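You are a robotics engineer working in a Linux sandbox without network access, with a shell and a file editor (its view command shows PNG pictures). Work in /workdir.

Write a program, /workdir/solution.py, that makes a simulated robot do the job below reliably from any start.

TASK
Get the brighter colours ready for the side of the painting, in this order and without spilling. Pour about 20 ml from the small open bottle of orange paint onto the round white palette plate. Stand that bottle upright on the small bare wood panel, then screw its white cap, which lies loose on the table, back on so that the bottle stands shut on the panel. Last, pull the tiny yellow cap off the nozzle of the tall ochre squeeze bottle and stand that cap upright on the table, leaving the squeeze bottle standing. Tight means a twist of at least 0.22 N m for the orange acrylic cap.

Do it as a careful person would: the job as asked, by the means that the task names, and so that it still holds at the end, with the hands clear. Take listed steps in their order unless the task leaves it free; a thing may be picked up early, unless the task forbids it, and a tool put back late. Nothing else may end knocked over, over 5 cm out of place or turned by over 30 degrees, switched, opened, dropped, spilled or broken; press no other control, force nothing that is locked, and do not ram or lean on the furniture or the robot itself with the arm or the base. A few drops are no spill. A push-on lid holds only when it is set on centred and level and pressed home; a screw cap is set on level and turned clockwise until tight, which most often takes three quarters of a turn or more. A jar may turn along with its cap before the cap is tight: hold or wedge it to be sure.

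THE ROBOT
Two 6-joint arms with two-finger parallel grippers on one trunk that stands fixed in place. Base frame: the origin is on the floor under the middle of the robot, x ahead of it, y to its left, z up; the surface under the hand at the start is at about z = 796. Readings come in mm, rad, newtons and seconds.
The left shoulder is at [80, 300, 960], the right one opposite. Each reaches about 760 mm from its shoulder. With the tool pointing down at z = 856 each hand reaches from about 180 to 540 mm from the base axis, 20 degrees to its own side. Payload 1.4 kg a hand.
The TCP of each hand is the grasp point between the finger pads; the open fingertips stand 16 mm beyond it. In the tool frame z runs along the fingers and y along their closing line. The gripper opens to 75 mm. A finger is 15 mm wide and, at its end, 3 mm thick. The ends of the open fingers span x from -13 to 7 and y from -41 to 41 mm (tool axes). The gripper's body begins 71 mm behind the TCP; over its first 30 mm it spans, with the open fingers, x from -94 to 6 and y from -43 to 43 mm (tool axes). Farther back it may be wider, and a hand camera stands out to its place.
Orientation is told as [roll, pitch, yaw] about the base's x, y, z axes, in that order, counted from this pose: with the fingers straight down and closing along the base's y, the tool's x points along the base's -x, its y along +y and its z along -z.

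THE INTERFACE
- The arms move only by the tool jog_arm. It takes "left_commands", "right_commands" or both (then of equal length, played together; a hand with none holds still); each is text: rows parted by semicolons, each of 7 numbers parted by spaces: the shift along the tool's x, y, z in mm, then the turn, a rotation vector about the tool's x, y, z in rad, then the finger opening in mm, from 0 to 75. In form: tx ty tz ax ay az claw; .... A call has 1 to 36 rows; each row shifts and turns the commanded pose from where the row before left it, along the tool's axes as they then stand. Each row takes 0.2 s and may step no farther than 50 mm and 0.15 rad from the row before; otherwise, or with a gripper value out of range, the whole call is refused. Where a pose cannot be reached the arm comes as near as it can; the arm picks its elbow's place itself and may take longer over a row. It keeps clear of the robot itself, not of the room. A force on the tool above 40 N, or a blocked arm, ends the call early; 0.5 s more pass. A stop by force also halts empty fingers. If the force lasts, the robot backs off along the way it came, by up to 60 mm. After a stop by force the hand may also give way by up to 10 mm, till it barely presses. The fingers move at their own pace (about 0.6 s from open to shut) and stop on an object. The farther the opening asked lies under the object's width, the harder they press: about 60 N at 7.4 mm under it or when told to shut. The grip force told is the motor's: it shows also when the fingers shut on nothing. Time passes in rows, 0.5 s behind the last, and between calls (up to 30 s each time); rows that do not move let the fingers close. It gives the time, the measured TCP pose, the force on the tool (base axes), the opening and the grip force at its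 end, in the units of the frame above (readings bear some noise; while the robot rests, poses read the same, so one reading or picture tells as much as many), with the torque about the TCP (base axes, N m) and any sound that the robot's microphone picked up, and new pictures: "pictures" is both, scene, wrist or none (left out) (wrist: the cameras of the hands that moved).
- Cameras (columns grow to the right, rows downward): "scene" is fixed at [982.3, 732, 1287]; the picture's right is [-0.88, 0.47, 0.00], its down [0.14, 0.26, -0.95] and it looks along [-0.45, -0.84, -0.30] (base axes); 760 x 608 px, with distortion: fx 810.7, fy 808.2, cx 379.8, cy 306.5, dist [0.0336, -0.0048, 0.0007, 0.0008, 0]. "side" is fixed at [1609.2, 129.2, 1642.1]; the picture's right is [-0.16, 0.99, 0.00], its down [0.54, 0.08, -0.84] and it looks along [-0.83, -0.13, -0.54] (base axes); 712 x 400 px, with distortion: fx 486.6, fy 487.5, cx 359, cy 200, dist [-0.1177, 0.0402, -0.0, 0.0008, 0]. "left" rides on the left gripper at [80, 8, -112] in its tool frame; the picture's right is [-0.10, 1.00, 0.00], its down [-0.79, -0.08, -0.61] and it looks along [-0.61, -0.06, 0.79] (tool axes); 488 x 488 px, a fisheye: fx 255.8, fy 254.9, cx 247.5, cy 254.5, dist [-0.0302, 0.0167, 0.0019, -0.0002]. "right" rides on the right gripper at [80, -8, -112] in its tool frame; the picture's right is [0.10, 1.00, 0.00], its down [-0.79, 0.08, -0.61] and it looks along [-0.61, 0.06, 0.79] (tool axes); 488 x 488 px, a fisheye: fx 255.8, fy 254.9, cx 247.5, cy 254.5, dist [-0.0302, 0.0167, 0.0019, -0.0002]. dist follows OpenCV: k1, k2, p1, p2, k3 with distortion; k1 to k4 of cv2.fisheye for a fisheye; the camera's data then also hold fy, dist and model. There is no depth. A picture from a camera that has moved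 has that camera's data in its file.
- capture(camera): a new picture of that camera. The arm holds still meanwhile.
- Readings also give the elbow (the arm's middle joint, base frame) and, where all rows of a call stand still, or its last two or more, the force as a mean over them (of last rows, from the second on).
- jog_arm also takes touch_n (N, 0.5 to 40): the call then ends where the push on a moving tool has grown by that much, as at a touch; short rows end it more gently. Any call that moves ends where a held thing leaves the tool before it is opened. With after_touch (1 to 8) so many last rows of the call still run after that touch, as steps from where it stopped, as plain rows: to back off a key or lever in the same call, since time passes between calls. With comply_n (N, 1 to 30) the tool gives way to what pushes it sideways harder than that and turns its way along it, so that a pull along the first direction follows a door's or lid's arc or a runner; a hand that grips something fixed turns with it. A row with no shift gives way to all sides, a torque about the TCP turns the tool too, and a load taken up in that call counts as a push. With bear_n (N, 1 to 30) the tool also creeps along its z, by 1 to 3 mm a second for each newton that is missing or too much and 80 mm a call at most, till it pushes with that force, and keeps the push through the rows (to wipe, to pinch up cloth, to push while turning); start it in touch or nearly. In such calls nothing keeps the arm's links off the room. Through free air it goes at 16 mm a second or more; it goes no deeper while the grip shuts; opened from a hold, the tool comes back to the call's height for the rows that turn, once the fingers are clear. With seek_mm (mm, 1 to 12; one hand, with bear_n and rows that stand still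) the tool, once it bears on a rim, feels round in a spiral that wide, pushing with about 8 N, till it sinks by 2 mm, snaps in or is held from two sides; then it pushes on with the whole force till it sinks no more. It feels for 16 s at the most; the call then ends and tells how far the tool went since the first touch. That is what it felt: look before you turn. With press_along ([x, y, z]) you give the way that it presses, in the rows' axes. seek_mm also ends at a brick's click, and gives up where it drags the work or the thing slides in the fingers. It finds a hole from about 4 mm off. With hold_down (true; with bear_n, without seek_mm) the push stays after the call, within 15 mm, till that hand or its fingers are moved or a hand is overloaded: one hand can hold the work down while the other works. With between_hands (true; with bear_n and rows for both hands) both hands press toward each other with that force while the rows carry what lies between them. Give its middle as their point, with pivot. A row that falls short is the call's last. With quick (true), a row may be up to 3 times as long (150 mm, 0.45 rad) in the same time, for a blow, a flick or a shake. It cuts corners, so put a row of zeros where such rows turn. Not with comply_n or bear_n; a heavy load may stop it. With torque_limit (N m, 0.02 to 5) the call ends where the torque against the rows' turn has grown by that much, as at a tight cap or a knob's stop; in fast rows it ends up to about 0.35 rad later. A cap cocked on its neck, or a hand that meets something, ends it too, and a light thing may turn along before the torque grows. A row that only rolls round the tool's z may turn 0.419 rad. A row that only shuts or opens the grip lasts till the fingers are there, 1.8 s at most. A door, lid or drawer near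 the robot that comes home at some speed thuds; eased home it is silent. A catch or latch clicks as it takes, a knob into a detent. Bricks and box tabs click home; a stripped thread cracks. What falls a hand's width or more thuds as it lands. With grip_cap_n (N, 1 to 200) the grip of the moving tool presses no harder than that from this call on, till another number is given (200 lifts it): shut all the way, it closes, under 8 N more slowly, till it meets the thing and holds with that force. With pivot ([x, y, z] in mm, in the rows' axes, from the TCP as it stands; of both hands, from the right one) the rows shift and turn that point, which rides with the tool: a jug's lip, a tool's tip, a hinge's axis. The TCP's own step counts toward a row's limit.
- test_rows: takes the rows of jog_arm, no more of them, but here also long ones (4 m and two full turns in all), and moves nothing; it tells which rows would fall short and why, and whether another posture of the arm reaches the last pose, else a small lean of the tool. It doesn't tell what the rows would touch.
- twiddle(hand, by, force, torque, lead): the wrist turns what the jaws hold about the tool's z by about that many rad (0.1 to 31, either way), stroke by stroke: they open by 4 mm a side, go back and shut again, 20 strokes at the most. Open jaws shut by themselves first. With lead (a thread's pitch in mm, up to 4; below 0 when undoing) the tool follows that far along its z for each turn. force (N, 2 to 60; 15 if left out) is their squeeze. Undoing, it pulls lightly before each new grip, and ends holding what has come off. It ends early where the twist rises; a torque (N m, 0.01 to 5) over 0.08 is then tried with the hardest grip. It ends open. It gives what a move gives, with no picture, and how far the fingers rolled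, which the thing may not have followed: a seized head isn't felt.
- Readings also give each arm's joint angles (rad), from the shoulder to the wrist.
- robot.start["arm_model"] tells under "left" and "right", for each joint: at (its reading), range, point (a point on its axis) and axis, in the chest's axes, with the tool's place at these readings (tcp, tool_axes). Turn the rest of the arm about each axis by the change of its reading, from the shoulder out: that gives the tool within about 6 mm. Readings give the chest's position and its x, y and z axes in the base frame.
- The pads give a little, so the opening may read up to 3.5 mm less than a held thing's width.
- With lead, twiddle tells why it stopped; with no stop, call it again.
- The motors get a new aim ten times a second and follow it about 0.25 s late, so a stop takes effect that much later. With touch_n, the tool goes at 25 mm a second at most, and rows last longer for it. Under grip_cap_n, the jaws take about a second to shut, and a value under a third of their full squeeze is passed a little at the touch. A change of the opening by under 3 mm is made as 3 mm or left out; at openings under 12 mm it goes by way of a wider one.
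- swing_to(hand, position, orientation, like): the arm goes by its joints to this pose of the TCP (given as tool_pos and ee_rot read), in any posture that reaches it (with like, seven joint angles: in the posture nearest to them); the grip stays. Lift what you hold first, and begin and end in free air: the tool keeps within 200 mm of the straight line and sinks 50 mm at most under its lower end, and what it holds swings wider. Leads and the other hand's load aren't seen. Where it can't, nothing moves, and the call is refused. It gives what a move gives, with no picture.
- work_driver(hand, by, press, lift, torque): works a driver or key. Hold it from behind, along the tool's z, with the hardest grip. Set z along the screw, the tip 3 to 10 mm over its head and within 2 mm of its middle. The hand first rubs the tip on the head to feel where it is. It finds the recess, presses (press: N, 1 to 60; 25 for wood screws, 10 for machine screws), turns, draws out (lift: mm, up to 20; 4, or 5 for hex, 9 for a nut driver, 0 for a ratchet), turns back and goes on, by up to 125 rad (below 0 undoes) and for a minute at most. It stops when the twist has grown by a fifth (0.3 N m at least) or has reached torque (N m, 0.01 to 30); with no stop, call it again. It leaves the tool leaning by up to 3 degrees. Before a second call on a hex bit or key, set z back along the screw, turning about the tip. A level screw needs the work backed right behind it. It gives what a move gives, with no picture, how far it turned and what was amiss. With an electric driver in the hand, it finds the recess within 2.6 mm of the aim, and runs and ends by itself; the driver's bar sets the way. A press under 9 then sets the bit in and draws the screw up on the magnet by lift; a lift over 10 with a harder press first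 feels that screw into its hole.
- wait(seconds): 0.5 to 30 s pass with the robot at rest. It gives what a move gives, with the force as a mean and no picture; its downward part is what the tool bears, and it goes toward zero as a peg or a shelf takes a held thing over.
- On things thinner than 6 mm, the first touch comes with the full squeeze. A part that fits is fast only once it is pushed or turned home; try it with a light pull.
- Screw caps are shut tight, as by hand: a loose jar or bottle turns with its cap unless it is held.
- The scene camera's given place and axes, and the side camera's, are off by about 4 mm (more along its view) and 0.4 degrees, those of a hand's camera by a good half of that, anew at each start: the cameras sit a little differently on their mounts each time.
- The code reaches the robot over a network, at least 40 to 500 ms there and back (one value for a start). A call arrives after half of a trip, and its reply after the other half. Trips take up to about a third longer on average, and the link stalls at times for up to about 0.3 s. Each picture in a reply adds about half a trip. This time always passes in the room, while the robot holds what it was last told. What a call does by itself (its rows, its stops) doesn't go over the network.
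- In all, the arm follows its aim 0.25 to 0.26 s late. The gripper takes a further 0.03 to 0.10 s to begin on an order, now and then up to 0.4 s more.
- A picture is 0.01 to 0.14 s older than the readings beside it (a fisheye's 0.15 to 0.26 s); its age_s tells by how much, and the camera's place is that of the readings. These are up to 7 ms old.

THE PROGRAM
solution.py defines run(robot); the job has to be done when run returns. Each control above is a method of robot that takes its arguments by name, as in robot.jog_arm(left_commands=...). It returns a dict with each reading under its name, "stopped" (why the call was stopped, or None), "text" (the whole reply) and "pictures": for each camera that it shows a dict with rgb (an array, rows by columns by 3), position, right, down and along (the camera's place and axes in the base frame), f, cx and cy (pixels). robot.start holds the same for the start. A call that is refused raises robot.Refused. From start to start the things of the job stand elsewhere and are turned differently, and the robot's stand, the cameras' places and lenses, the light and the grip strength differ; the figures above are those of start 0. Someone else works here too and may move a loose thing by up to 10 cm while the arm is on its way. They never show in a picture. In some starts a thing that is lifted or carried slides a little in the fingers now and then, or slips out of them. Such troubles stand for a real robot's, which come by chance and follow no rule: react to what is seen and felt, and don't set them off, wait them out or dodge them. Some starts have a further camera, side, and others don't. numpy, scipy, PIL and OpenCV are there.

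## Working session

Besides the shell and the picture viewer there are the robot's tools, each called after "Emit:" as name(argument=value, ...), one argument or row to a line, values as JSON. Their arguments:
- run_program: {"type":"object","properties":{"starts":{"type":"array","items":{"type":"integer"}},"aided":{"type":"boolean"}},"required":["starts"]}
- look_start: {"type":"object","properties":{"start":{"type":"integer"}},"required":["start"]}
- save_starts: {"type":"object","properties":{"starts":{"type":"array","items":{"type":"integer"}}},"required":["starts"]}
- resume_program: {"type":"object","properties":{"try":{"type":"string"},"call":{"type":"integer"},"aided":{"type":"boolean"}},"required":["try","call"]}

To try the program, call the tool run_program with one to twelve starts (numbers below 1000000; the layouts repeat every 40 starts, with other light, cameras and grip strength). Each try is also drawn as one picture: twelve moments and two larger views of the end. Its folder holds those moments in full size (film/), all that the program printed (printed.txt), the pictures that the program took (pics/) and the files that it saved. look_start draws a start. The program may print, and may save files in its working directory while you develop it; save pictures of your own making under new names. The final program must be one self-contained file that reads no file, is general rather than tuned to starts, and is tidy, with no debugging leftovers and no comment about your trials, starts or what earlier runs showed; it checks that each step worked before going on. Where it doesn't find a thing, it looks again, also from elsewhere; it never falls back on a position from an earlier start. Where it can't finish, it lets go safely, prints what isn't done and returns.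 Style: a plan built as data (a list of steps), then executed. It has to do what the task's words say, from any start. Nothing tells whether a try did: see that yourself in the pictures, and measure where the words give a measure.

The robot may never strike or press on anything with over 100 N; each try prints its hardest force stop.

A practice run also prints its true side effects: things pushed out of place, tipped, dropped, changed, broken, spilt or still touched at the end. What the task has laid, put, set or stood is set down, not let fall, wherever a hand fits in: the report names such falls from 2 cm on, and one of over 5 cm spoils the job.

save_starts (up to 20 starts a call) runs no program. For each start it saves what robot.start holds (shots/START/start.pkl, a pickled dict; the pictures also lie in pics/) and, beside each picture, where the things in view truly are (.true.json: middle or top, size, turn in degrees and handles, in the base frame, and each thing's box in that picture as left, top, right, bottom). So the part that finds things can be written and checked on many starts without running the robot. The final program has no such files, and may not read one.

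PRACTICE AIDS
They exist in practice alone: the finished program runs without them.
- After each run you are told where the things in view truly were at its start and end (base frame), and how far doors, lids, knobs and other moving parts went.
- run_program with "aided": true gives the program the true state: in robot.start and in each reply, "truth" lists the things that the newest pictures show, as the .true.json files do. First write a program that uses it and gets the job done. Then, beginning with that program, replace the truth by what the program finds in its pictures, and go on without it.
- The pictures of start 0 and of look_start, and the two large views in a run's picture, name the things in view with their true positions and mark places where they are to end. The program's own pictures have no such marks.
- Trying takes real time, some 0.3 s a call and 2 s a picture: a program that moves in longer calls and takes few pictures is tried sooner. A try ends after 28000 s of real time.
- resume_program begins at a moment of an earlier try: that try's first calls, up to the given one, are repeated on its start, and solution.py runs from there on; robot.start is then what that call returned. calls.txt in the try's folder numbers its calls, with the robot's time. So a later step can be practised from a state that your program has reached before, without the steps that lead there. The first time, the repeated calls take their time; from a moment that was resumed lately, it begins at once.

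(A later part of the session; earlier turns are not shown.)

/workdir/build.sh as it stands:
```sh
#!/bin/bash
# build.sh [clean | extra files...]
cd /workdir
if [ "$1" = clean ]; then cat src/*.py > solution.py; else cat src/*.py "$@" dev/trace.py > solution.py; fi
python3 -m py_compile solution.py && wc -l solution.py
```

```bash
cd /workdir; ./build.sh && wc -l solution.py; cat src/90_run.py; cat dev/*.py | head -150
```

```text
1957 solution.py
1957 solution.py


# ---------------------------------------------------------------- the plan

# back: how many steps to go back after a failure; steps that are done already pass at once.
Step = namedtuple("Step", "title action arguments back")
PLAN = [
    Step("take a first look", glance, {}, 0),
    Step("find the things", survey, {}, 0),
    Step("take the orange bottle", take_bottle, {}, 0),
    Step("pour 20 ml on the plate", pour, {"millilitres": 20}, 1),
    Step("stand the bottle on the panel", stand_bottle, {}, 2),
    Step("hold the bottle with the left hand", hold_bottle, {}, 0),
    Step("take the white cap", take_cap, {}, 0),
    Step("set the white cap on the neck", seat_cap, {}, 1),
    Step("screw the white cap tight", screw_cap, {}, 2),
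    Step("let go of the bottle", let_go_of_bottle, {}, 0),
    Step("pull the yellow cap off", pull_tip, {}, 0),
    Step("stand the yellow cap on the table", stand_cap, {"name": "tip"}, 0),
    Step("take the hands away", withdraw, {}, 0),
]
SETBACKS = 5


def recover(job):
    """After a setback: open the right hand if it has lost its load, and draw it back."""
    arm, belief = job.right, job.belief
    for name in job.carried():
        if not job.holds(name):
            arm.load = 0
            job.release(arm, name, THINGS[name].floor, OPEN if name == "bottle" else PINCHES[name].opening)
            belief.loosen(name, spread([6, 6, 1], 0))
            back = -level(heading_of(arm.goal))
            arm.go(shifted(arm.goal, 70 * back + 10 * UP if name == "bottle" else 20 * back + 40 * UP), pace=12)


def put_down(job):
    """Give up safely: set down what is carried and take both hands away."""
    for name in job.carried():
        if name == "bottle":
            stand_bottle(job)
        else:
            stand_cap(job, name)
    if job.left.opening < OPEN:
        let_go_of_bottle(job)
    withdraw(job)


def attempt(job, title, action, arguments):
    """Do one step; give what went wrong, or None."""
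    try:
        action(job, **arguments)
    except (Failed, job.robot.Refused, np.linalg.LinAlgError) as error:
        print(f"Could not {title}: {error}.")
        return error
    return None


def run(robot):
    job, index, setbacks = Job(robot), 0, 0
    while index < len(PLAN):
        step = PLAN[index]
        error = attempt(job, step.title, step.action, step.arguments)
        if error is None:
            index += 1
            continue
        setbacks += 1
        attempt(job, "draw back", recover, {})
        if setbacks > SETBACKS or isinstance(error, Lost):
            attempt(job, "let go safely", put_down, {})
            print("Not done:", "; ".join(later.title for later in PLAN[index:]) + ".")
            return
        index -= step.back
    print("All done.")
import numpy as np, cv2, pickle, json
from scipy.spatial.transform import Rotation as Rot
DOWN=np.diag([-1.,1.,-1.])
def rv(v): return Rot.from_rotvec(np.asarray(v,float)).as_matrix()
def logm(R): return Rot.from_matrix(R).as_rotvec()
def pose(p,R):
    T=np.eye(4);T[:3,:3]=R;T[:3,3]=p;return T
def read_pose(r,h):
    return pose(r[h+'_tool_pos'],Rot.from_euler('xyz',r[h+'_ee_rot']).as_matrix()@DOWN)
def aim(az,dip,roll=0):
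    "tool pointing at azimuth az, dip below horizontal (deg)"
    return rv([0,0,np.radians(az)])@rv([0,-np.radians(90-dip),0])@DOWN@rv([0,0,np.radians(roll)])
LIM=np.array([[-2.583,3.019],[-1.536,2.059],[0.035,3.054],[-1.536,1.536],[0.035,3.107],[-2.059,2.059]])
def ik(T,h):
    s=1 if h=='left' else -1
    R=T[:3,:3];W=T[:3,3]+R@[-44,0,-166.3]-[60,300*s,960]
    az=np.arctan2(W[1],W[0]);Rl=rv([0,0,-az])@R
    z=Rl[:,2];side=np.arcsin(np.clip(z[1],-1,1));pit=np.arctan2(z[0],z[2])%(2*np.pi)
    r=np.hypot(W[0],W[1])-20-74*np.sin(pit);hh=W[2]-74*np.cos(pit)
    c=(r*r+hh*hh-264**2-252.2**2)/(2*264*252.2)
    if abs(c)>1: return None
    e=np.arccos(c);q2=np.arctan2(r,hh)-np.arctan2(252.2*np.sin(e),264+252.2*c);q3=e+0.2402
    B=rv([0,pit,0])@rv([-side,0,0]);M=B.T@Rl
    return np.array([az,q2,q3,pit-q2-q3,side,np.arctan2(M[1,0],M[0,0])])
class Arm:
    def __init__(s,robot,h):
        s.r=robot;s.h=h;s.cmd=read_pose(robot.start,h);s.claw=robot.start[h+'_finger_gap'];s.last=robot.start
        if s.claw>74:s.claw=75
    def rows(s,Ts,step=30,turn=0.12):
        out=[];A=s.cmd
        for B in Ts:
            d=logm(A[:3,:3].T@B[:3,:3]);n=max(1,int(np.ceil(max(np.linalg.norm(B[:3,3]-A[:3,3])/step,np.linalg.norm(d)/turn)-1e-6)))
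            P=A
            for i in range(1,n+1):
                Q=pose(A[:3,3]+(B[:3,3]-A[:3,3])*i/n,A[:3,:3]@rv(d*i/n))
                out.append((np.r_[P[:3,:3].T@(Q[:3,3]-P[:3,3]),d/n],Q));P=Q
            A=B
        return out
    def go(s,*Ts,claw=None,step=30,turn=0.12,hold=0,**kw):
        if claw is not None:s.claw=claw
        rows=s.rows(Ts,step,turn)
        rows+=[(np.zeros(6),rows[-1][1])]*hold
        pics=kw.pop('pictures',None)
        for k in range(0,len(rows),36):
            ch=rows[k:k+36];k2=dict(kw)
            if pics and k+36>=len(rows):k2['pictures']=pics
            r=s.r.jog_arm(**{s.h+'_commands':'; '.join(' '.join('%.5f'%v for v in x)+' %.1f'%s.claw for x,_ in ch)},**k2)
            s.cmd=ch[-1][1];s.last=r
            if r['stopped']:
                print('STOP',r['stopped']);s.cmd=read_pose(r,s.h);break
        return r
    def show(s,tag=''):
        r=s.last;T=read_pose(r,s.h)
        print(tag,s.h,'t',r['time'],'cmd',s.cmd[:3,3].round(1),'err',(T[:3,3]-s.cmd[:3,3]).round(1),np.degrees(logm(T[:3,:3]@s.cmd[:3,:3].T)).round(1),'F',r[s.h+'_wrist_force'],'M',r[s.h+'_wrist_torque'],'gap',r[s.h+'_finger_gap'],r[s.h+'_grip_force'],'q',r[s.h+'_joint angles'])
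def truth(r): return {t['name']:t for t in r.get('truth',[])}
LOG=[]
def keep(r,tag): LOG.append((tag,r))
def dump(): pickle.dump(LOG,open('log.pkl','wb'))
class Cam:
    def __init__(s,p):
        s.rgb=p.get('rgb');s.R=np.array([p['right'],p['down'],p['along']],float).T
        u,_,vt=np.linalg.svd(s.R);s.R=u@vt
        s.p=np.array(p['position'],float);s.f=np.array([p['f'],p.get('fy',p['f'])]);s.c=np.array([p['cx'],p['cy']]);s.k=np.array(p.get('dist',[0]*5),float);s.fish=p.get('model')=='fisheye'
    def px(s,P):
        return s.pxc((np.asarray(P,float)-s.p)@s.R)
    def pxc(s,Q):
        k=s.k
        if s.fish:
            r=np.hypot(Q[...,0],Q[...,1])+1e-9;t=np.arctan2(r,Q[...,2]);t2=t*t
            m=Q[...,:2]*(t*(1+t2*(k[0]+t2*(k[1]+t2*(k[2]+t2*k[3]))))/r)[...,None]
        else:
            x=Q[...,0]/Q[...,2];y=Q[...,1]/Q[...,2];r=x*x+y*y;g=1+r*(k[0]+r*(k[1]+r*k[4]))
            m=np.stack([x*g+2*k[2]*x*y+k[3]*(r+2*x*x),y*g+k[2]*(r+2*y*y)+2*k[3]*x*y],-1)
        return m*s.f+s.c
    def rayc(s,uv):
        uv=np.asarray(uv,float);m=(uv-s.c)/s.f;k=s.k
        if s.fish:
            d=np.linalg.norm(m,axis=-1)+1e-9;t=d.copy()
            for _ in range(10):
                t2=t*t;t=d/(1+t2*(k[0]+t2*(k[1]+t2*(k[2]+t2*k[3]))))
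            return np.concatenate([m*(np.sin(t)/d)[...,None],np.cos(t)[...,None]],-1)
        Q=np.concatenate([m,np.ones(m.shape[:-1]+(1,))],-1)
        for _ in range(8): Q[...,:2]+=(uv-s.pxc(Q))/s.f
        return Q/np.linalg.norm(Q,axis=-1,keepdims=True)
    def ray(s,uv): return s.rayc(uv)@s.R.T
    def hit(s,uv,z):
        d=s.ray(uv);return s.p+d*((z-s.p[2])/d[...,2])[...,None]
import threading as _th, os as _os, sys as _sys, faulthandler as _fh
_run=run
def run(robot,_limit=1500):
    def bark():
        print('WATCHDOG',flush=True);_fh.dump_traceback(file=_sys.__stderr__);_os._exit(3)
    tm=_th.Timer(_limit,bark);tm.daemon=True;tm.start()
    try: _run(robot)
    finally: tm.cancel()

def dump(job):
    arm = job.right
    pouring = Pouring(np.array([560.0, -20, 900]), 25, -40)
    job.travel(arm, tipped(job, pouring, [0])[0], pace=15)
    arm.go(*tipped(job, pouring, range(0, 121, 5)), pace=15)
    job.robot.wait(seconds=30)
    print("tilt", lean(job.belief.place("bottle")))
PLAN = PLAN[:3] + [Step("dump", dump, {}, 0)]
SETBACKS=1


def dump(job):
    arm = job.right
    pouring = Pouring(np.array([560.0, -20, 900]), 25, -40)
    job.travel(arm, tipped(job, pouring, [0])[0], pace=15)
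    print("scene", [round(paint_area(job, job.look(c))) for c in job.fixed])
    arm.go(*tipped(job, pouring, range(0, 121, 5)), pace=15)
    job.robot.wait(seconds=30)
    print("tilt", lean(job.belief.place("bottle")))
PLAN = PLAN + [("dump", dump, {})]
PLAN = [p for p in PLAN if not p[0].startswith("pour")]
def run(robot):
    print(robot.start['truth'])
    a=Arm(robot,'right');l=Arm(robot,'left')
    T0=a.cmd.copy()
    for i in range(3):
        r=a.go(a.cmd);a.show('still')
    print(r['text']); print([k for k in r])
    r=a.go(pose([330,-280,1000],DOWN),pictures='both');a.show();keep(r,'a');print(r['text']);print(r.get('truth'))
    for i in range(2):
        r=a.go(a.cmd);a.show('still')
    for d in [[2,0,0],[2,0,0],[2,0,0],[2,0,0],[-2,0,0],[-2,0,0],[-2,0,0],[-2,0,0],[0,2,0],[0,2,0],[0,2,0],[0,-2,0],[0,-2,0],[0,-2,0],[0,0,-2],[0,0,-2],[0,0,-2],[0,0,2],[0,0,2],[0,0,2],[0,0,2]]:
        a.go(pose(a.cmd[:3,3]+d,DOWN));a.show(str(d))
    for p,R in [([400,-250,1100],aim(0,45)),([450,-150,1050],aim(30,30)),([420,-100,950],aim(35,25)),([450,-150,1100],aim(30,30,60)),([400,-250,1100],aim(0,45,-60)),([350,-250,1000],aim(0,90,90)),([350,-250,1000],aim(0,90,-90))]:
        r=a.go(pose(p,R),pictures='both');a.show();keep(r,'b');print(ik(read_pose(r,'right'),'right').round(3))
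    print(robot.test_rows(right_commands='0 0 -400 0 0 0 75'))
    for p,R,c in [([450,150,1000],aim(-30,30),75),([450,50,950],aim(-50,20),30),([450,50,950],aim(-50,20),0)]:
        r=l.go(pose(p,R),claw=c,hold=3,pictures='both');l.show();keep(r,'l');print(ik(read_pose(r,'left'),'left').round(3))
    dump()
def run(robot):
    t=truth(robot.start);print(t['orange acrylic bottle'],t['palette plate'])
    a=Arm(robot,'right');l=Arm(robot,'left')
    b=np.array(t['orange acrylic bottle']['centre']);c=np.array(t['palette plate']['centre'])
    dip=18;R=aim(30,dip);g=np.array([b[0],b[1],892]);h=np.array([np.cos(.52),np.sin(.52),0])
    a.go(pose([380,-280,960],DOWN),pose([400,-200,1050],aim(20,40)),pose(g-90*h+[0,0,60],R),pose(g-70*h,R),pictures='both');a.show();keep(a.last,'pre')
    a.go(pose(g+5*h,R),step=10,pictures='both');a.show();keep(a.last,'at')
    a.go(a.cmd,claw=0,grip_cap_n=40,hold=6,pictures='both');a.show();keep(a.last,'grip')
    a.go(pose(g+[0,0,80],R),step=10,pictures='both');a.show();keep(a.last,'lift');print(truth(a.last)['orange acrylic bottle'])
    l.go(pose([400,300,1000],DOWN),pose([640,60,1040],aim(-35,55)),pictures='both');l.show();keep(l.last,'left')
    sc,az,psi,m=best_pour(t,dip,880,(-40,10));print(sc,az,psi,m)
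    tilts=[0,20,40]+list(range(45,111,3))
    Ts=pour_poses(np.array([c[0]-40,c[1]+10,880]),az,dip,psi,tilts,75)
    a.go(pose([600,-60,1000],aim(10,dip)),Ts[0],step=15,turn=.06)
    n=0
```

```bash
cd /workdir; cat src/60_job.py
```

```text
# ---------------------------------------------------------------- the robot at work

# Poses from which the right hand's camera overlooks the table: position, heading, dip.
LOOKOUTS = [((400, -270, 1080), 0, 60), ((420, -130, 1060), -25, 50), ((440, -340, 1060), 15, 72),
            ((470, -170, 1080), -50, 55), ((380, -100, 1080), 20, 60), ((520, -180, 1100), -20, 45),
            ((350, -200, 1100), -30, 70)]


class Job:
    """The robot, what it knows, and the moves and looks that all steps share."""

    def __init__(self, robot):
        self.robot, self.belief = robot, Belief()
        self.sight = Sight(self.belief)
        self.arms = {hand: Arm(robot, hand, self.belief) for hand in HANDS}
        self.left, self.right = self.arms["left"], self.arms["right"]
        self.space = Space(self.belief, self.arms)
        self.fixed = [name for name in ("scene", "side") if name in robot.start["pictures"]]
        self.left_home = shifted(self.left.tool, 80 * UP)
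        self.poured, self.free_spot = 0.0, None

    def look(self, camera):
        picture = self.robot.capture(camera=camera)["pictures"][camera]
        return self.sight.open_view(camera, picture, self.arms[camera].gap if camera in HANDS else None)

    def carried(self):
        return [name for name, holder in self.belief.holder.items() if holder]

    def standing(self, *names):
        return [name for name in names if not self.belief.holder.get(name)]

    def travel(self, arm, goal, pace=25.0):
        """Go to a goal round all things, after a look whether the bottles stand where they did.

        Give the poses that the tool has passed on the last stretch of its way.
        """
        view = self.look("scene")
        for name in self.standing("bottle", "squeeze"):
            self.sight.notice(view, name)
        route = [arm.goal, *self.space.route(arm.hand, goal)]
        arm.go(*route[1:], pace=pace)
        if (np.abs(arm.lag) > LAG_LIMIT).any():
            arm.infer_command()
            arm.go(goal, pace=10)
        return list(trace(route, 25, 0.1)[-5:])

    def lookouts(self):
        """Go to each free lookout in turn, or else to the freest, and give the view from there."""
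        tools = np.array([pose(position, aim(heading, dip)) for position, heading, dip in LOOKOUTS])
        for index, tool in enumerate(tools):
            room, margin = self.space.room("right", tools)
            room[margin < 0.1] = -np.inf
            if room[index] >= min(35, room.max()):
                self.travel(self.right, tool)
                yield self.look("right")

    def make_way(self):
        next(self.lookouts(), None)

    def is_there(self, name, position, view):
        """Whether a view, or else a fixed camera, shows a thing at about this position."""
        seen = self.sight.notice(view, name) or any(self.sight.notice(self.look(camera), name)
                                                    for camera in self.fixed)
        return seen and np.linalg.norm(self.belief.at(name) - position) < 15

    def find(self, name):
        """Make sure where a thing is: near its last place, from here or the lookouts, else anywhere."""
        for camera in ["right", *self.fixed]:
            if name in self.sight.sure and self.sight.notice(self.look(camera), name):
                return
        for count in (3, len(LOOKOUTS)):
            for view in islice(self.lookouts(), count):
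                if self.sight.notice(view, name):
                    return
            self.sight.forget(name)
        raise Failed(f"the {name} was not found")

    def merits(self, arm, ways, enough=40, **rules):
        """For ways (lists of tool poses): their room up to enough, much less if tight, more for a bent elbow."""
        joints, margin = self.belief.readings_for(arm.hand, ways)
        margin, elbow = margin.min(1), joints[..., 2].min(1)
        room, reached = margin * 400 - 100, margin > 0
        if reached.any():
            room[reached] = np.minimum(self.space.room(arm.hand, ways[reached], **rules)[0].min(1),
                                       400 * (margin[reached] - 0.03))
        ease = 10 * np.minimum(margin, 0.4) + 30 * np.minimum(elbow, 1.1)
        return np.minimum(room, enough) + 0.05 * np.minimum(room, 100) + 3 * np.minimum(room - 8, 0) + ease

    def best(self, arm, ways, costs, purpose, enough=40, **rules):
        """The index of the way with most merit after its cost; if room is short, doubts are set aside."""
        for wary, least in ((1, -10), (-1, -20)):
            index = np.argmax(self.merits(arm, np.array(ways), enough, wary=wary, **rules) - costs)
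            room, margin = self.space.room(arm.hand, np.array(ways[index]), wary=wary, **rules)
            if room.min() > least and margin.min() > 0:
                return index
        raise Failed(f"there is no room to {purpose}")

    def approach(self, arm, name, way, within):
        """Go to and along the three poses that way() gives for a thing, with a look at each.

        If the thing is gone from its place, back out the same way and return False.
        """
        passed = self.travel(arm, way()[0])
        for stage, (tolerance, leeway) in enumerate(((12, 40), (5, 20), (within, 10))):
            if stage:
                arm.go(way()[stage], pace=12)
            for _ in range(4):
                before = self.belief.at(name)
                there = self.sight.notice(self.look(arm.hand), name)
                if not there or np.linalg.norm(self.belief.at(name) - before) > leeway:
                    arm.go(*passed[::-1], pace=12)
                    return False
                if arm.off(way()[stage]) < tolerance:
                    break
                arm.settle(way()[stage], 0.8 * tolerance)
            passed.append(arm.tool)
        return True

    def holds(self, name):
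        return not self.right.emptied and abs(self.right.gap + 1 - 2 * THINGS[name].shape.radius) < 3.5

    def check_hold(self, name):
        """See how a carried thing now sits in the right hand; give the view."""
        if not self.holds(name):
            raise Failed(f"the {name} slipped out of the fingers")
        view = self.look("right")
        play = min(THINGS[name].shape.radius / 15, 1)      # a tiny thing that is still held has not slid far
        for sigma in (spread(0.5, 0.5), spread([4, 0.5, 4], [1, 5, 1]), spread([8, 0.5, 8], [2, 12, 2])):
            self.belief.loosen(name, play * sigma)
            if self.sight.track(view, name):
                break
        return view

    def release(self, arm, name, floor, opening):
        """Open the fingers round a thing that stands at height floor."""
        arm.grip(opening, 20)
        middle = self.belief.at(name) * [1, 1, 0] + (floor + THINGS[name].shape.height / 2) * UP
        self.belief.put(name, pose(middle), spread([4, 4, 1.5], 0.3))


def study(job, view):
    for name in WORKPIECES:
        if view.name == "right" or name != "cap":      # the white cap is too small for the fixed cameras
            job.sight.notice(view, name)
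    job.sight.take_bearings(view)


def glance(job):
    """Learn from the first pictures where the things roughly are, and raise the right hand over them."""
    views = {camera: job.sight.open_view(camera, job.robot.start["pictures"][camera], OPEN)
             for camera in [*job.fixed, *HANDS]}
    for camera in [*job.fixed, "right"]:
        study(job, views[camera])
    job.right.go(shifted(job.right.tool, 90 * UP - 20 * level(0)))


def survey(job):
    """Find all things from the lookouts, and calibrate the right arm on the way."""
    for count, view in enumerate(job.lookouts(), 1):
        study(job, view)
        if count == 3:
            job.sight.take_bearings(job.look("scene"))      # the arm may have hidden things at first
        if count >= 3 and job.sight.sure >= {*WORKPIECES, *OBSTACLES}:
            break
    missing = set(WORKPIECES) - job.sight.sure
    if missing:
        raise Failed("not found: " + ", ".join(sorted(missing)))
```

Emit:
run_program(
  starts=[529,569],
  aided=true,
)

```text
start 529: the program ran to its end; ended at 375 s after 213 calls; force stops 0; side effects: none; picture: runs/039_start529/film.png
truly, at the start (base frame, mm): orange acrylic bottle middle [403.0, 18.0, 871.0], turned -56.0 degrees; palette plate middle [800.0, -152.0, 816.0], turned -90.0 degrees; bare wood panel middle [527.0, -205.0, 804.0], turned 91.0 degrees; yellow paint squeeze bottle middle [655.0, -262.0, 903.0], turned -90.0 degrees; orange acrylic cap middle [500.0, -310.0, 808.0], turned -90.0 degrees; green flat brush middle [452.0, 407.0, 810.0], turned 28.0 degrees; nozzle cap middle [655.0, -262.0, 1005.0], turned -90.0 degrees; taped painting middle [670.0, 208.0, 802.0], turned -92.0 degrees; paper towel roll middle [691.0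, -363.0, 939.0], turned -90.0 degrees; roll's loose sheet middle [689.0, -398.0, 940.0], its own corners [[732.0, -357.0, 801.0], [636.0, -388.0, 800.0], [627.0, -379.0, 1076.0], [726.0, -346.0, 1078.0]], 7% lying open; black pencil middle [605.0, 538.0, 804.0], turned 4.0 degrees; red tube plug middle [546.0, 596.0, 810.0], turned 12.0 degrees; gesso jar lid middle [488.0, 638.0, 829.0], turned -90.0 degrees; gesso jar middle [488.0, 638.0, 816.0], turned -90.0 degrees; clear brush guard middle [617.0, 582.0, 806.0], turned 13.0 degrees; brown pointed brush middle [623.0, 614.0, 808.0], turned -168.0 degrees
truly, at the end (base frame, mm): orange acrylic bottle middle [524.0, -199.0, 875.0], turned -167.0 degrees; palette plate middle [800.0, -152.0, 816.0], turned -90.0 degrees; bare wood panel middle [528.0, -205.0, 804.0], turned 91.0 degrees; yellow paint squeeze bottle middle [654.0, -262.0, 903.0], turned -90.0 degrees; orange acrylic cap middle [524.0, -199.0, 937.0], turned -5.0 degrees; green flat brush middle [452.0, 407.0, 810.0], turned 28.0 degrees; nozzle cap middle [501.0, -315.0, 805.0], turned -9.0 degrees; taped painting middle [670.0, 208.0, 802.0], turned -92.0 degrees; paper towel roll middle [691.0, -363.0, 939.0], turned -90.0 degrees; roll's loose sheet middle [689.0, -398.0, 940.0], its own corners [[732.0, -357.0, 801.0], [636.0, -388.0, 800.0], [627.0, -379.0, 1076.0], [726.0, -346.0, 1078.0]], 7% lying open; black pencil middle [605.0, 538.0, 804.0], turned 4.0 degrees; red tube plug middle [546.0, 596.0, 810.0], turned 12.0 degrees; gesso jar lid middle [488.0, 638.0, 829.0], turned -90.0 degrees; gesso jar middle [488.0, 638.0, 816.0], turned -90.0 degrees; clear brush guard middle [617.0, 582.0, 806.0], turned 13.0 degrees; brown pointed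 brush middle [623.0, 614.0, 808.0], turned -168.0 degrees
truly, parts that move: pail's wire loop turns from 0 (shut) to 85 (open) degrees: -0 at the start, -0 to -0 on the way, -0 at the end
About 20 ml of paint lie on the plate.
The white cap is tight: it stood a twist of 0.61 N m.
All done.

start 569: the program ran to its end; ended at 349 s after 223 calls; force stops 0; side effects: none; picture: runs/039_start569/film.png
truly, at the start (base frame, mm): orange acrylic bottle middle [403.0, 18.0, 871.0], turned -56.0 degrees; palette plate middle [800.0, -152.0, 816.0], turned -90.0 degrees; bare wood panel middle [527.0, -205.0, 804.0], turned 91.0 degrees; yellow paint squeeze bottle middle [655.0, -262.0, 903.0], turned -90.0 degrees; orange acrylic cap middle [500.0, -310.0, 808.0], turned -90.0 degrees; green flat brush middle [452.0, 407.0, 810.0], turned 28.0 degrees; nozzle cap middle [655.0, -262.0, 1005.0], turned -90.0 degrees; taped painting middle [670.0, 208.0, 802.0], turned -92.0 degrees; paper towel roll middle [691.0, -363.0, 939.0], turned -90.0 degrees; roll's loose sheet middle [689.0, -398.0, 940.0], its own corners [[732.0, -357.0, 801.0], [636.0, -388.0, 800.0], [627.0, -379.0, 1076.0], [726.0, -346.0, 1078.0]], 7% lying open; black pencil middle [605.0, 538.0, 804.0], turned 4.0 degrees; red tube plug middle [546.0, 596.0, 810.0], turned 12.0 degrees; gesso jar lid middle [488.0, 638.0, 829.0], turned -90.0 degrees; gesso jar middle [488.0, 638.0, 816.0], turned -90.0 degrees; clear brush guard middle [617.0, 582.0, 806.0], turned 13.0 degrees; brown pointed brush middle [623.0, 614.0, 808.0], turned -168.0 degrees
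truly, at the end (base frame, mm): orange acrylic bottle middle [529.0, -194.0, 875.0], turned -168.0 degrees; palette plate middle [800.0, -152.0, 816.0], turned -90.0 degrees; bare wood panel middle [527.0, -205.0, 804.0], turned 91.0 degrees; yellow paint squeeze bottle middle [654.0, -262.0, 903.0], turned -90.0 degrees; green flat brush middle [452.0, 407.0, 810.0], turned 28.0 degrees; orange acrylic cap middle [529.0, -194.0, 937.0], turned 3.0 degrees; nozzle cap middle [502.0, -313.0, 805.0], turned -12.0 degrees; taped painting middle [670.0, 208.0, 802.0], turned -92.0 degrees; paper towel roll middle [691.0, -363.0, 939.0], turned -90.0 degrees; black pencil middle [605.0, 538.0, 804.0], turned 4.0 degrees; roll's loose sheet middle [689.0, -398.0, 940.0], its own corners [[732.0, -357.0, 801.0], [636.0, -388.0, 800.0], [627.0, -379.0, 1076.0], [726.0, -346.0, 1078.0]], 7% lying open; red tube plug middle [546.0, 596.0, 810.0], turned 12.0 degrees; gesso jar lid middle [488.0, 638.0, 829.0], turned -90.0 degrees; gesso jar middle [488.0, 638.0, 816.0], turned -90.0 degrees; clear brush guard middle [617.0, 582.0, 806.0], turned 13.0 degrees; brown pointed brush middle [623.0, 614.0, 808.0], turned -168.0 degrees
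truly, parts that move: pail's wire loop turns from 0 (shut) to 85 (open) degrees: -0 at the start, -0 to -0 on the way, -0 at the end
About 20 ml of paint lie on the plate.
The white cap is tight: it stood a twist of 0.84 N m.
All done.
```

```bash
cd /workdir; cat > solution.py <<'E'
def run(robot):
    s = robot.start
    print(s["text"])
    for k in s:
        if k.startswith("right"): print(k, s[k])
    for c in ("scene", "side", "right"):
        r = robot.capture(camera=c)
    print([ (t["name"], t.get("centre"), {k:v for k,v in t.items() if k not in ("name","centre","box")}) for t in r.get("truth", []) if t["name"] in ("palette plate","orange acrylic bottle")])
E
```

```text
(no output)
```

Emit:
resume_program(
  try="038_start529",
  call=32,
  aided=true,
)

```text
start 529: the program ran to its end; ended at 56 s after 3 calls; force stops 0; side effects: orange acrylic tipped; orange acrylic is still touched; picture: runs/040_start529/film.png
truly, at the start (base frame, mm): orange acrylic bottle middle [403.0, 18.0, 871.0], turned -56.0 degrees; palette plate middle [800.0, -152.0, 816.0], turned -90.0 degrees; bare wood panel middle [527.0, -205.0, 804.0], turned 91.0 degrees; yellow paint squeeze bottle middle [655.0, -262.0, 903.0], turned -90.0 degrees; orange acrylic cap middle [500.0, -310.0, 808.0], turned -90.0 degrees; green flat brush middle [452.0, 407.0, 810.0], turned 28.0 degrees; nozzle cap middle [655.0, -262.0, 1005.0], turned -90.0 degrees; taped painting middle [670.0, 208.0, 802.0], turned -92.0 degrees; paper towel roll middle [691.0, -363.0, 939.0], turned -90.0 degrees; roll's loose sheet middle [689.0, -398.0, 940.0], its own corners [[732.0, -357.0, 801.0], [636.0, -388.0, 800.0], [627.0, -379.0, 1076.0], [726.0, -346.0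, 1078.0]], 7% lying open; black pencil middle [605.0, 538.0, 804.0], turned 4.0 degrees; red tube plug middle [546.0, 596.0, 810.0], turned 12.0 degrees; gesso jar lid middle [488.0, 638.0, 829.0], turned -90.0 degrees; gesso jar middle [488.0, 638.0, 816.0], turned -90.0 degrees; clear brush guard middle [617.0, 582.0, 806.0], turned 13.0 degrees; brown pointed brush middle [623.0, 614.0, 808.0], turned -168.0 degrees
truly, at the end (base frame, mm): orange acrylic bottle middle [780.0, -92.0, 898.0], turned -166.0 degrees; palette plate middle [800.0, -152.0, 816.0], turned -90.0 degrees; bare wood panel middle [527.0, -205.0, 804.0], turned 91.0 degrees; yellow paint squeeze bottle middle [655.0, -262.0, 903.0], turned -90.0 degrees; green flat brush middle [452.0, 407.0, 810.0], turned 28.0 degrees; nozzle cap middle [655.0, -262.0, 1005.0], turned -90.0 degrees; water pail middle [850.0, -348.0, 856.0], turned -90.0 degrees; paper towel roll middle [691.0, -363.0, 939.0], turned -90.0 degrees; pail's wire loop middle [945.0, -343.0, 898.0], turned to -0.0 degrees (shut 0.0, open 85.0); wide wash brush middle [845.0, -405.0, 901.0], turned 80.0 degrees; black flat brush middle [822.0, -401.0, 902.0], turned 87.0 degrees; taped painting middle [670.0, 208.0, 802.0], turned -92.0 degrees; roll's loose sheet middle [689.0, -398.0, 940.0], its own corners [[732.0, -357.0, 801.0], [636.0, -388.0, 800.0], [627.0, -379.0, 1076.0], [726.0, -346.0, 1078.0]], 7% lying open; black pencil middle [605.0, 538.0, 804.0], turned 4.0 degrees; red tube plug middle [546.0, 596.0, 810.0], turned 12.0 degrees; gesso jar lid middle [488.0, 638.0, 829.0], turned -90.0 degrees
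truly, parts that move: pail's wire loop turns from 0 (shut) to 85 (open) degrees: -0 at the start, -0 to -0 on the way, -0 at the end
time: 54.7
left_tool_pos: [398.0, 303.0, 886.0]
left_ee_rot: [0.005, -0.007, 0.002]
left_wrist_force: [0.5, -0.2, -0.7]
left_wrist_torque: [-0.03, -0.01, -0.04]
left_finger_gap: 75.0
left_grip_force: 0.2
left_joint angles: [-0.005, 0.464, 0.0, 1.627, 1.044, 1.576, -0.003]
left_elbow: [198.0, 301.0, 1196.0]
right_tool_pos: [768.8, -105.3, 927.5]
right_ee_rot: [1.592, -0.452, -1.511]
right_wrist_force: [3.9, 0.5, -3.5]
right_wrist_torque: [-0.1, 0.12, 0.07]
right_finger_gap: 46.0
right_grip_force: 39.2
right_joint angles: [0.258, 1.194, 0.0, 1.091, -0.733, 1.759, 1.115]
right_elbow: [317.0, -232.0, 1056.9]
right joints allow a turn about the tool's z of: [0.873, -3.142]
chest position: [-0.0, -0.1, 959.9]
chest axes: [[1.0, 0.0, -0.0001], [0.0, 1.0, 0.0], [0.0001, 0.0, 1.0]]
right_tool_pos [768.8, -105.3, 927.5]
right_ee_rot [1.592, -0.452, -1.511]
right_wrist_force [3.9, 0.5, -3.5]
right_wrist_torque [-0.1, 0.12, 0.07]
right_finger_gap 46.0
right_grip_force 39.2
right_joint angles [0.258, 1.194, 0.0, 1.091, -0.733, 1.759, 1.115]
right_elbow [317.0, -232.0, 1056.9]
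right joints allow a turn about the tool's z of [0.873, -3.142]
[('orange acrylic bottle', [780.0, -92.0, 897.0], {'size': [48.0, 48.0, 133.0], 'yaw': -166.0, 'tilt': 64, 'foot_top_z': [838.0, 957.0]}), ('palette plate', [800.0, -152.0, 816.0], {'size': [244.0, 240.0, 26.0], 'yaw': -90.0, 'tilt': 2, 'foot_top_z': [799.0, 833.0]})]
```

Emit:
resume_program(
  try="038_start529",
  call=30,
  aided=true,
)

```text
start 529: the program ran to its end; ended at 54 s after 3 calls; force stops 0; side effects: orange acrylic tipped; orange acrylic is still touched; picture: runs/041_start529/film.png
truly, at the start (base frame, mm): orange acrylic bottle middle [403.0, 18.0, 871.0], turned -56.0 degrees; palette plate middle [800.0, -152.0, 816.0], turned -90.0 degrees; bare wood panel middle [527.0, -205.0, 804.0], turned 91.0 degrees; yellow paint squeeze bottle middle [655.0, -262.0, 903.0], turned -90.0 degrees; orange acrylic cap middle [500.0, -310.0, 808.0], turned -90.0 degrees; green flat brush middle [452.0, 407.0, 810.0], turned 28.0 degrees; nozzle cap middle [655.0, -262.0, 1005.0], turned -90.0 degrees; taped painting middle [670.0, 208.0, 802.0], turned -92.0 degrees; paper towel roll middle [691.0, -363.0, 939.0], turned -90.0 degrees; roll's loose sheet middle [689.0, -398.0, 940.0], its own corners [[732.0, -357.0, 801.0], [636.0, -388.0, 800.0], [627.0, -379.0, 1076.0], [726.0, -346.0, 1078.0]], 7% lying open; black pencil middle [605.0, 538.0, 804.0], turned 4.0 degrees; red tube plug middle [546.0, 596.0, 810.0], turned 12.0 degrees; gesso jar lid middle [488.0, 638.0, 829.0], turned -90.0 degrees; gesso jar middle [488.0, 638.0, 816.0], turned -90.0 degrees; clear brush guard middle [617.0, 582.0, 806.0], turned 13.0 degrees; brown pointed brush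 middle [623.0, 614.0, 808.0], turned -168.0 degrees
truly, at the end (base frame, mm): orange acrylic bottle middle [784.0, -89.0, 910.0], turned -165.0 degrees; palette plate middle [800.0, -152.0, 816.0], turned -90.0 degrees; bare wood panel middle [527.0, -205.0, 804.0], turned 91.0 degrees; yellow paint squeeze bottle middle [655.0, -262.0, 903.0], turned -90.0 degrees; green flat brush middle [452.0, 407.0, 810.0], turned 28.0 degrees; nozzle cap middle [655.0, -262.0, 1005.0], turned -90.0 degrees; water pail middle [850.0, -348.0, 856.0], turned -90.0 degrees; paper towel roll middle [691.0, -363.0, 939.0], turned -90.0 degrees; pail's wire loop middle [945.0, -343.0, 898.0], turned to -0.0 degrees (shut 0.0, open 85.0); wide wash brush middle [845.0, -405.0, 901.0], turned 80.0 degrees; black flat brush middle [822.0, -401.0, 902.0], turned 87.0 degrees; taped painting middle [670.0, 208.0, 802.0], turned -92.0 degrees; roll's loose sheet middle [689.0, -398.0, 940.0], its own corners [[732.0, -357.0, 801.0], [636.0, -388.0, 800.0], [627.0, -379.0, 1076.0], [726.0, -346.0, 1078.0]], 7% lying open; black pencil middle [605.0, 538.0, 804.0], turned 4.0 degrees; red tube plug middle [546.0, 596.0, 810.0], turned 12.0 degrees; gesso jar lid middle [488.0, 638.0, 829.0], turned -90.0 degrees
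truly, parts that move: pail's wire loop turns from 0 (shut) to 85 (open) degrees: -0 at the start, -0 to -0 on the way, -0 at the end
time: 52.4
left_tool_pos: [398.0, 303.0, 886.0]
left_ee_rot: [0.005, -0.007, 0.002]
left_wrist_force: [0.5, -0.2, -0.7]
left_wrist_torque: [-0.03, -0.01, -0.04]
left_finger_gap: 75.0
left_grip_force: 0.2
left_joint angles: [-0.005, 0.464, 0.0, 1.627, 1.044, 1.576, -0.003]
left_elbow: [198.0, 301.0, 1196.0]
right_tool_pos: [773.6, -106.1, 938.6]
right_ee_rot: [1.597, -0.46, -1.505]
right_wrist_force: [0.7, 0.5, 0.1]
right_wrist_torque: [-0.13, 0.06, 0.03]
right_finger_gap: 46.0
right_grip_force: 39.2
right_joint angles: [0.251, 1.19, 0.0, 1.051, -0.695, 1.745, 1.107]
right_elbow: [317.0, -234.0, 1057.9]
right joints allow a turn about the tool's z of: [0.873, -3.142]
chest position: [-0.0, -0.1, 959.9]
chest axes: [[1.0, 0.0, -0.0001], [0.0, 1.0, 0.0], [0.0001, 0.0, 1.0]]
right_tool_pos [773.6, -106.1, 938.6]
right_ee_rot [1.597, -0.46, -1.505]
right_wrist_force [0.7, 0.5, 0.1]
right_wrist_torque [-0.13, 0.06, 0.03]
right_finger_gap 46.0
right_grip_force 39.2
right_joint angles [0.251, 1.19, 0.0, 1.051, -0.695, 1.745, 1.107]
right_elbow [317.0, -234.0, 1057.9]
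right joints allow a turn about the tool's z of [0.873, -3.142]
[('orange acrylic bottle', [784.0, -89.0, 910.0], {'size': [48.0, 48.0, 133.0], 'yaw': -165.0, 'tilt': 64, 'foot_top_z': [850.0, 970.0]}), ('palette plate', [800.0, -152.0, 816.0], {'size': [244.0, 240.0, 26.0], 'yaw': -90.0, 'tilt': 2, 'foot_top_z': [799.0, 833.0]})]
```

```bash
cd /workdir; cp solution.py dev/probe_state.py; cp clean_038.py solution.py; cmp solution.py clean_038.py && echo restored; ls runs | tail -5; grep -l "blocked" runs/0[0-9][0-9]_*/printed.txt runs/0[0-9][0-9]_*/trace.txt 2>/dev/null | head -30; grep -n -i "pour" -A14 runs/039_start529/trace.txt | cut -c1-230 | head -50
```

```text
restored
038_start534
039_start529
039_start569
040_start529
041_start529
runs/022_start147/printed.txt
runs/030_start388/printed.txt
runs/038_start529/printed.txt
runs/010_start12/trace.txt
runs/022_start147/trace.txt
runs/030_start388/trace.txt
100:== pour 20 ml on the plate call 22
101-   fuse #23 right room share 0.27 n 75 [ 0.   0.   0.  -0.1 -0.3 -0.6] 
102-   notice #23 right plate no []
103-   fuse #24 scene plate share 1.00 n 84 [1.4 1.2 0.1 0.9 0.2 0.2] 
104-   fuse #25 right room share 0.28 n 82 [ 0.  -0.   0.   0.1 -0.1  0.2] 
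105-   fuse #25 right bottle share 0.91 n 86 [ 0.1 -0.3  0.1 -0.7 -0.2 -0. ] 
106-   fuse #26 scene squeeze share 0.89 n 130 [-13.2 -13.4  -6.   -1.    1.2   0.1] 
107-   route [[756.0, -103.0, 938.0]]
108- #27 r t 41.9 tcp [ 756.  -104.6  939.5] cmd-q [-0.1 -0.2 -1.4 -2.3 -0.2  1.1] gap 46.5 F [-5.5, -2.1, -1.9] M [-0.02, -0.05, 0.03]   off [-0.5  1.5 -1.3  0.6 -0.8  0.6]
109- #28 r t 43.5 tcp [ 756.1 -103.4  937.1] cmd-q [-0.1 -0.7 -0.1 -3.5 -0.1  0.8] gap 46.5 F [1.1, 0.7, -0.7] M [-0.05, 0.07, -0.05]   off [-0.5  0.4  1.1  0.2 -0.2 -0.2]
110-   fuse #29 right room share 0.19 n 53 [ 0.  -0.  -0.  -0.3 -1.8 -2.6] 
111-   fuse #29 right bottle share 0.94 n 87 [-0.  -0.9  0.3  0.3  0.3  0.4] 
112-   fuse #29 right plate share 0.92 n 43 [-13.2   2.1   4.4   0.9  -0.3  -0.1] 
113- #30 r t 46.7 tcp [756.8 -93.1 918.5] cmd-q [-0.2 -0.2 -0.2 -4.   0.3  1.2] gap 46.0 F [-1.0, -0.8, 0.5] M [-0.12, 0.09, -0.01]   off [ 0.8 -0.2 -0.3  0.3 -0.3  0.6]
114-   fuse #31 right room share 0.19 n 53 [ 0.  -0.   0.   0.6  0.7 -4.8] REJECTED
```

```bash
cd /workdir; grep -n "blocked" -B6 -A3 runs/022_start147/trace.txt runs/010_start12/trace.txt | cut -c1-260; cp dev/probe_state.py solution.py
```

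```text
runs/022_start147/trace.txt-296- #131 r t 222.0 tcp [ 413.1 -247.2  954.5] cmd-q [ 0.1 -0.4  0.3 -0.2 -0.2  0.3] gap 42.3 F [5.3, -12.4, 7.5] M [0.69, 0.1, -0.42]   off [ 4.2  0.6  0.1  0.  -0.9 -9.3]
runs/022_start147/trace.txt-297- #132 r t 223.0 tcp [ 413.  -247.1  954.5] cmd-q [-0.1 -0.4  0.3 -0.2 -0.2  0.2] gap 42.3 F [3.4, -13.5, 7.8] M [0.67, 0.13, -0.41]   off [ 4.3  0.5  0.1  0.  -0.9 -9.2]
runs/022_start147/trace.txt-298- #133 r t 224.0 tcp [ 411.9 -246.2  954.5] cmd-q [-0.2 -0.4  0.3 -0.2 -0.2  0.3] gap 42.3 F [1.6, -14.1, 5.7] M [0.62, -0.07, -0.35]   off [ 5.4 -0.4  0.1 -0.  -1.3 -7.9]
runs/022_start147/trace.txt-299- #134 r t 225.9 tcp [ 415.1 -244.8  954.4] cmd-q [-0.3 -0.3  0.2  0.8 -0.3 -0.1] gap 28.5 F [4.9, -13.5, 9.6] M [0.67, 0.27, -0.46] {'grip_cap_n': 50} 
runs/022_start147/trace.txt-300- #136 r t 229.3 tcp [ 414.6 -243.1  954.4] cmd-q [ -3.6   1.    2.3 -10.7  -7.2  99.4] gap 28.5 F [5.1, -10.7, 9.8] M [0.25, 0.04, 0.05] {'torque_limit': 0.35} 
runs/022_start147/trace.txt-301- #137 r t 231.3 tcp [ 409.9 -242.4  954.5] cmd-q [ -3.8   1.    2.2 -11.6  -7.4  98.6] gap 42.6 F [1.5, -14.1, 7.6] M [0.72, -0.33, 0.01] {'grip_cap_n': 200} 
runs/022_start147/trace.txt:302: #138 r t 232.5 tcp [ 415.3 -246.4  956.8] cmd-q [ 0. -0.  0. -0. -0.  0.] gap 42.3 F [-0.7, -0.3, 0.0] M [-0.05, -0.04, -0.03]  stopped in row 3 (left hand): the arm was blocked (hand on the other arm); the commanded pose is no
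runs/022_start147/trace.txt:303:FAILED the right arm was stopped: stopped in row 3 (left hand): the arm was blocked (hand on the other arm); the commanded pose is now the measured one
runs/022_start147/trace.txt-304--- err bottle [-14, -9, 0] squeeze [-15, 1, 3] plate [-14, 2, 8] panel [-16, -6, 0] pail [-17, -1, 2] roll [-25, -20, 1] cap [-18, -6, 0] | 48s l[0.  0.8 0.4 1.6 0.1 1.5] r[ 0.4  0.2 -0.   4.6 -0.9  3.1]
runs/022_start147/trace.txt-305-== take the white cap call 138
runs/022_start147/trace.txt-306-   fuse #139 right room share 0.27 n 106 [0.  0.  0.  0.3 0.3 0.1] 
--
runs/010_start12/trace.txt-156- #46 r t 61.5 tcp [781.3 -75.8 913.6] cmd-q [-0.1 -0.2 -0.3 -3.3  0.   1.3] gap 46.0 F [-3.3, -1.2, 1.3] M [-0.11, 0.09, 0.0] {'pictures': 'wrist'} 
runs/010_start12/trace.txt-157-   fuse #46 right room share 0.18 n 58 [ 0.  -0.   0.  -0.2  1.6  0. ] 
runs/010_start12/trace.txt-158-   fuse #46 right plate share 0.94 n 68 [-0.8 -0.  -1.7  0.1 -0.2 -0.2] 
runs/010_start12/trace.txt-159- #47 r t 62.6 tcp [779.1 -77.7 911. ] cmd-q [ 0.  -2.5 -1.5 -2.3 -0.   1.3] gap 46.0 F [14.9, 5.3, -8.8] M [-0.14, -0.05, 0.01] {'pictures': 'wrist'} 
runs/010_start12/trace.txt-160-   fuse #47 right room share 0.17 n 58 [ 0.  -0.  -0.  -0.5  2.1 -0.3] REJECTED
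runs/010_start12/trace.txt-161-   fuse #47 right plate share 0.94 n 67 [-2.  -0.6 -2.3 -0.1  0.2 -0.1] 
runs/010_start12/trace.txt:162: #48 r t 64.3 tcp [780.7 -75.5 918.8] cmd-q [ 0.  0.  0.  0. -0.  0.] gap 46.0 F [0.6, 0.0, 0.1] M [0.0, -0.03, 0.0] {'pictures': 'wrist'} stopped in row 1 (right hand): the arm was blocked; the commanded pose is now the measured
runs/010_start12/trace.txt-163-   fuse #48 right room share 0.17 n 53 [-0.  -0.   0.   1.5 -1.2 -2. ] REJECTED
runs/010_start12/trace.txt-164-   fuse #48 right plate share 0.93 n 66 [ 0.5  1.4  1.5 -0.  -0.3 -0.2] 
runs/010_start12/trace.txt-165- #49 r t 65.3 tcp [779.2 -77.5 888.9] cmd-q [-0.1 -0.5  0.  -1.4  0.2  0.4] gap 46.0 F [-7.4, -1.0, 1.0] M [-0.14, 0.14, -0.04] {'pictures': 'wrist'} 
```

Emit:
resume_program(
  try="038_start529",
  call=33,
  aided=true,
)

```text
start 529: the program ran to its end; ended at 58 s after 3 calls; force stops 0; side effects: orange acrylic tipped; orange acrylic is still touched; picture: runs/042_start529/film.png
truly, at the start (base frame, mm): orange acrylic bottle middle [403.0, 18.0, 871.0], turned -56.0 degrees; palette plate middle [800.0, -152.0, 816.0], turned -90.0 degrees; bare wood panel middle [527.0, -205.0, 804.0], turned 91.0 degrees; yellow paint squeeze bottle middle [655.0, -262.0, 903.0], turned -90.0 degrees; orange acrylic cap middle [500.0, -310.0, 808.0], turned -90.0 degrees; green flat brush middle [452.0, 407.0, 810.0], turned 28.0 degrees; nozzle cap middle [655.0, -262.0, 1005.0], turned -90.0 degrees; taped painting middle [670.0, 208.0, 802.0], turned -92.0 degrees; paper towel roll middle [691.0, -363.0, 939.0], turned -90.0 degrees; roll's loose sheet middle [689.0, -398.0, 940.0], its own corners [[732.0, -357.0, 801.0], [636.0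, -388.0, 800.0], [627.0, -379.0, 1076.0], [726.0, -346.0, 1078.0]], 7% lying open; black pencil middle [605.0, 538.0, 804.0], turned 4.0 degrees; red tube plug middle [546.0, 596.0, 810.0], turned 12.0 degrees; gesso jar lid middle [488.0, 638.0, 829.0], turned -90.0 degrees; gesso jar middle [488.0, 638.0, 816.0], turned -90.0 degrees; clear brush guard middle [617.0, 582.0, 806.0], turned 13.0 degrees; brown pointed brush middle [623.0, 614.0, 808.0], turned -168.0 degrees
truly, at the end (base frame, mm): orange acrylic bottle middle [778.0, -93.0, 886.0], turned -165.0 degrees; palette plate middle [800.0, -152.0, 816.0], turned -90.0 degrees; bare wood panel middle [527.0, -205.0, 804.0], turned 91.0 degrees; yellow paint squeeze bottle middle [655.0, -262.0, 903.0], turned -90.0 degrees; green flat brush middle [452.0, 407.0, 810.0], turned 28.0 degrees; nozzle cap middle [655.0, -262.0, 1005.0], turned -90.0 degrees; water pail middle [850.0, -348.0, 856.0], turned -90.0 degrees; paper towel roll middle [691.0, -363.0, 939.0], turned -90.0 degrees; wide wash brush middle [845.0, -405.0, 901.0], turned 80.0 degrees; pail's wire loop middle [945.0, -343.0, 898.0], turned to -0.0 degrees (shut 0.0, open 85.0); black flat brush middle [822.0, -401.0, 902.0], turned 87.0 degrees; taped painting middle [670.0, 208.0, 802.0], turned -92.0 degrees; roll's loose sheet middle [689.0, -398.0, 940.0], its own corners [[732.0, -357.0, 801.0], [636.0, -388.0, 800.0], [627.0, -379.0, 1076.0], [726.0, -346.0, 1078.0]], 7% lying open; black pencil middle [605.0, 538.0, 804.0], turned 4.0 degrees; red tube plug middle [546.0, 596.0, 810.0], turned 12.0 degrees; gesso jar lid middle [488.0, 638.0, 829.0], turned -90.0 degrees
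truly, parts that move: pail's wire loop turns from 0 (shut) to 85 (open) degrees: -0 at the start, -0 to -0 on the way, -0 at the end
time: 56.9
left_tool_pos: [398.0, 303.0, 886.0]
left_ee_rot: [0.005, -0.007, 0.002]
left_wrist_force: [0.6, -0.2, -0.7]
left_wrist_torque: [-0.03, 0.0, -0.04]
left_finger_gap: 75.0
left_grip_force: 0.2
left_joint angles: [-0.005, 0.464, 0.0, 1.627, 1.044, 1.576, -0.003]
left_elbow: [198.0, 301.0, 1196.0]
right_tool_pos: [767.7, -106.4, 914.8]
right_ee_rot: [1.537, -0.474, -1.487]
right_wrist_force: [0.8, 0.1, -0.6]
right_wrist_torque: [-0.03, -0.03, 0.04]
right_finger_gap: 46.0
right_grip_force: 39.2
right_joint angles: [0.257, 1.192, 0.0, 1.093, -0.684, 1.759, 1.103]
right_elbow: [317.0, -233.0, 1057.9]
right joints allow a turn about the tool's z of: [0.873, -3.142]
chest position: [0.1, -0.1, 959.9]
chest axes: [[1.0, 0.0, -0.0001], [0.0, 1.0, 0.0], [0.0001, 0.0, 1.0]]
stops so far: 1
stopped in row 4 (right hand): the arm was blocked; the commanded pose is now the measured one
right_tool_pos [767.7, -106.4, 914.8]
right_ee_rot [1.537, -0.474, -1.487]
right_wrist_force [0.8, 0.1, -0.6]
right_wrist_torque [-0.03, -0.03, 0.04]
right_finger_gap 46.0
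right_grip_force 39.2
right_joint angles [0.257, 1.192, 0.0, 1.093, -0.684, 1.759, 1.103]
right_elbow [317.0, -233.0, 1057.9]
right joints allow a turn about the tool's z of [0.873, -3.142]
[('orange acrylic bottle', [778.0, -93.0, 886.0], {'size': [48.0, 48.0, 133.0], 'yaw': -165.0, 'tilt': 62, 'foot_top_z': [825.0, 947.0]}), ('palette plate', [800.0, -152.0, 816.0], {'size': [244.0, 240.0, 26.0], 'yaw': -90.0, 'tilt': 2, 'foot_top_z': [799.0, 833.0]})]
```

```bash
cd /workdir; cp clean_038.py solution.py; cmp solution.py clean_038.py && echo restored
```

```text
restored
```

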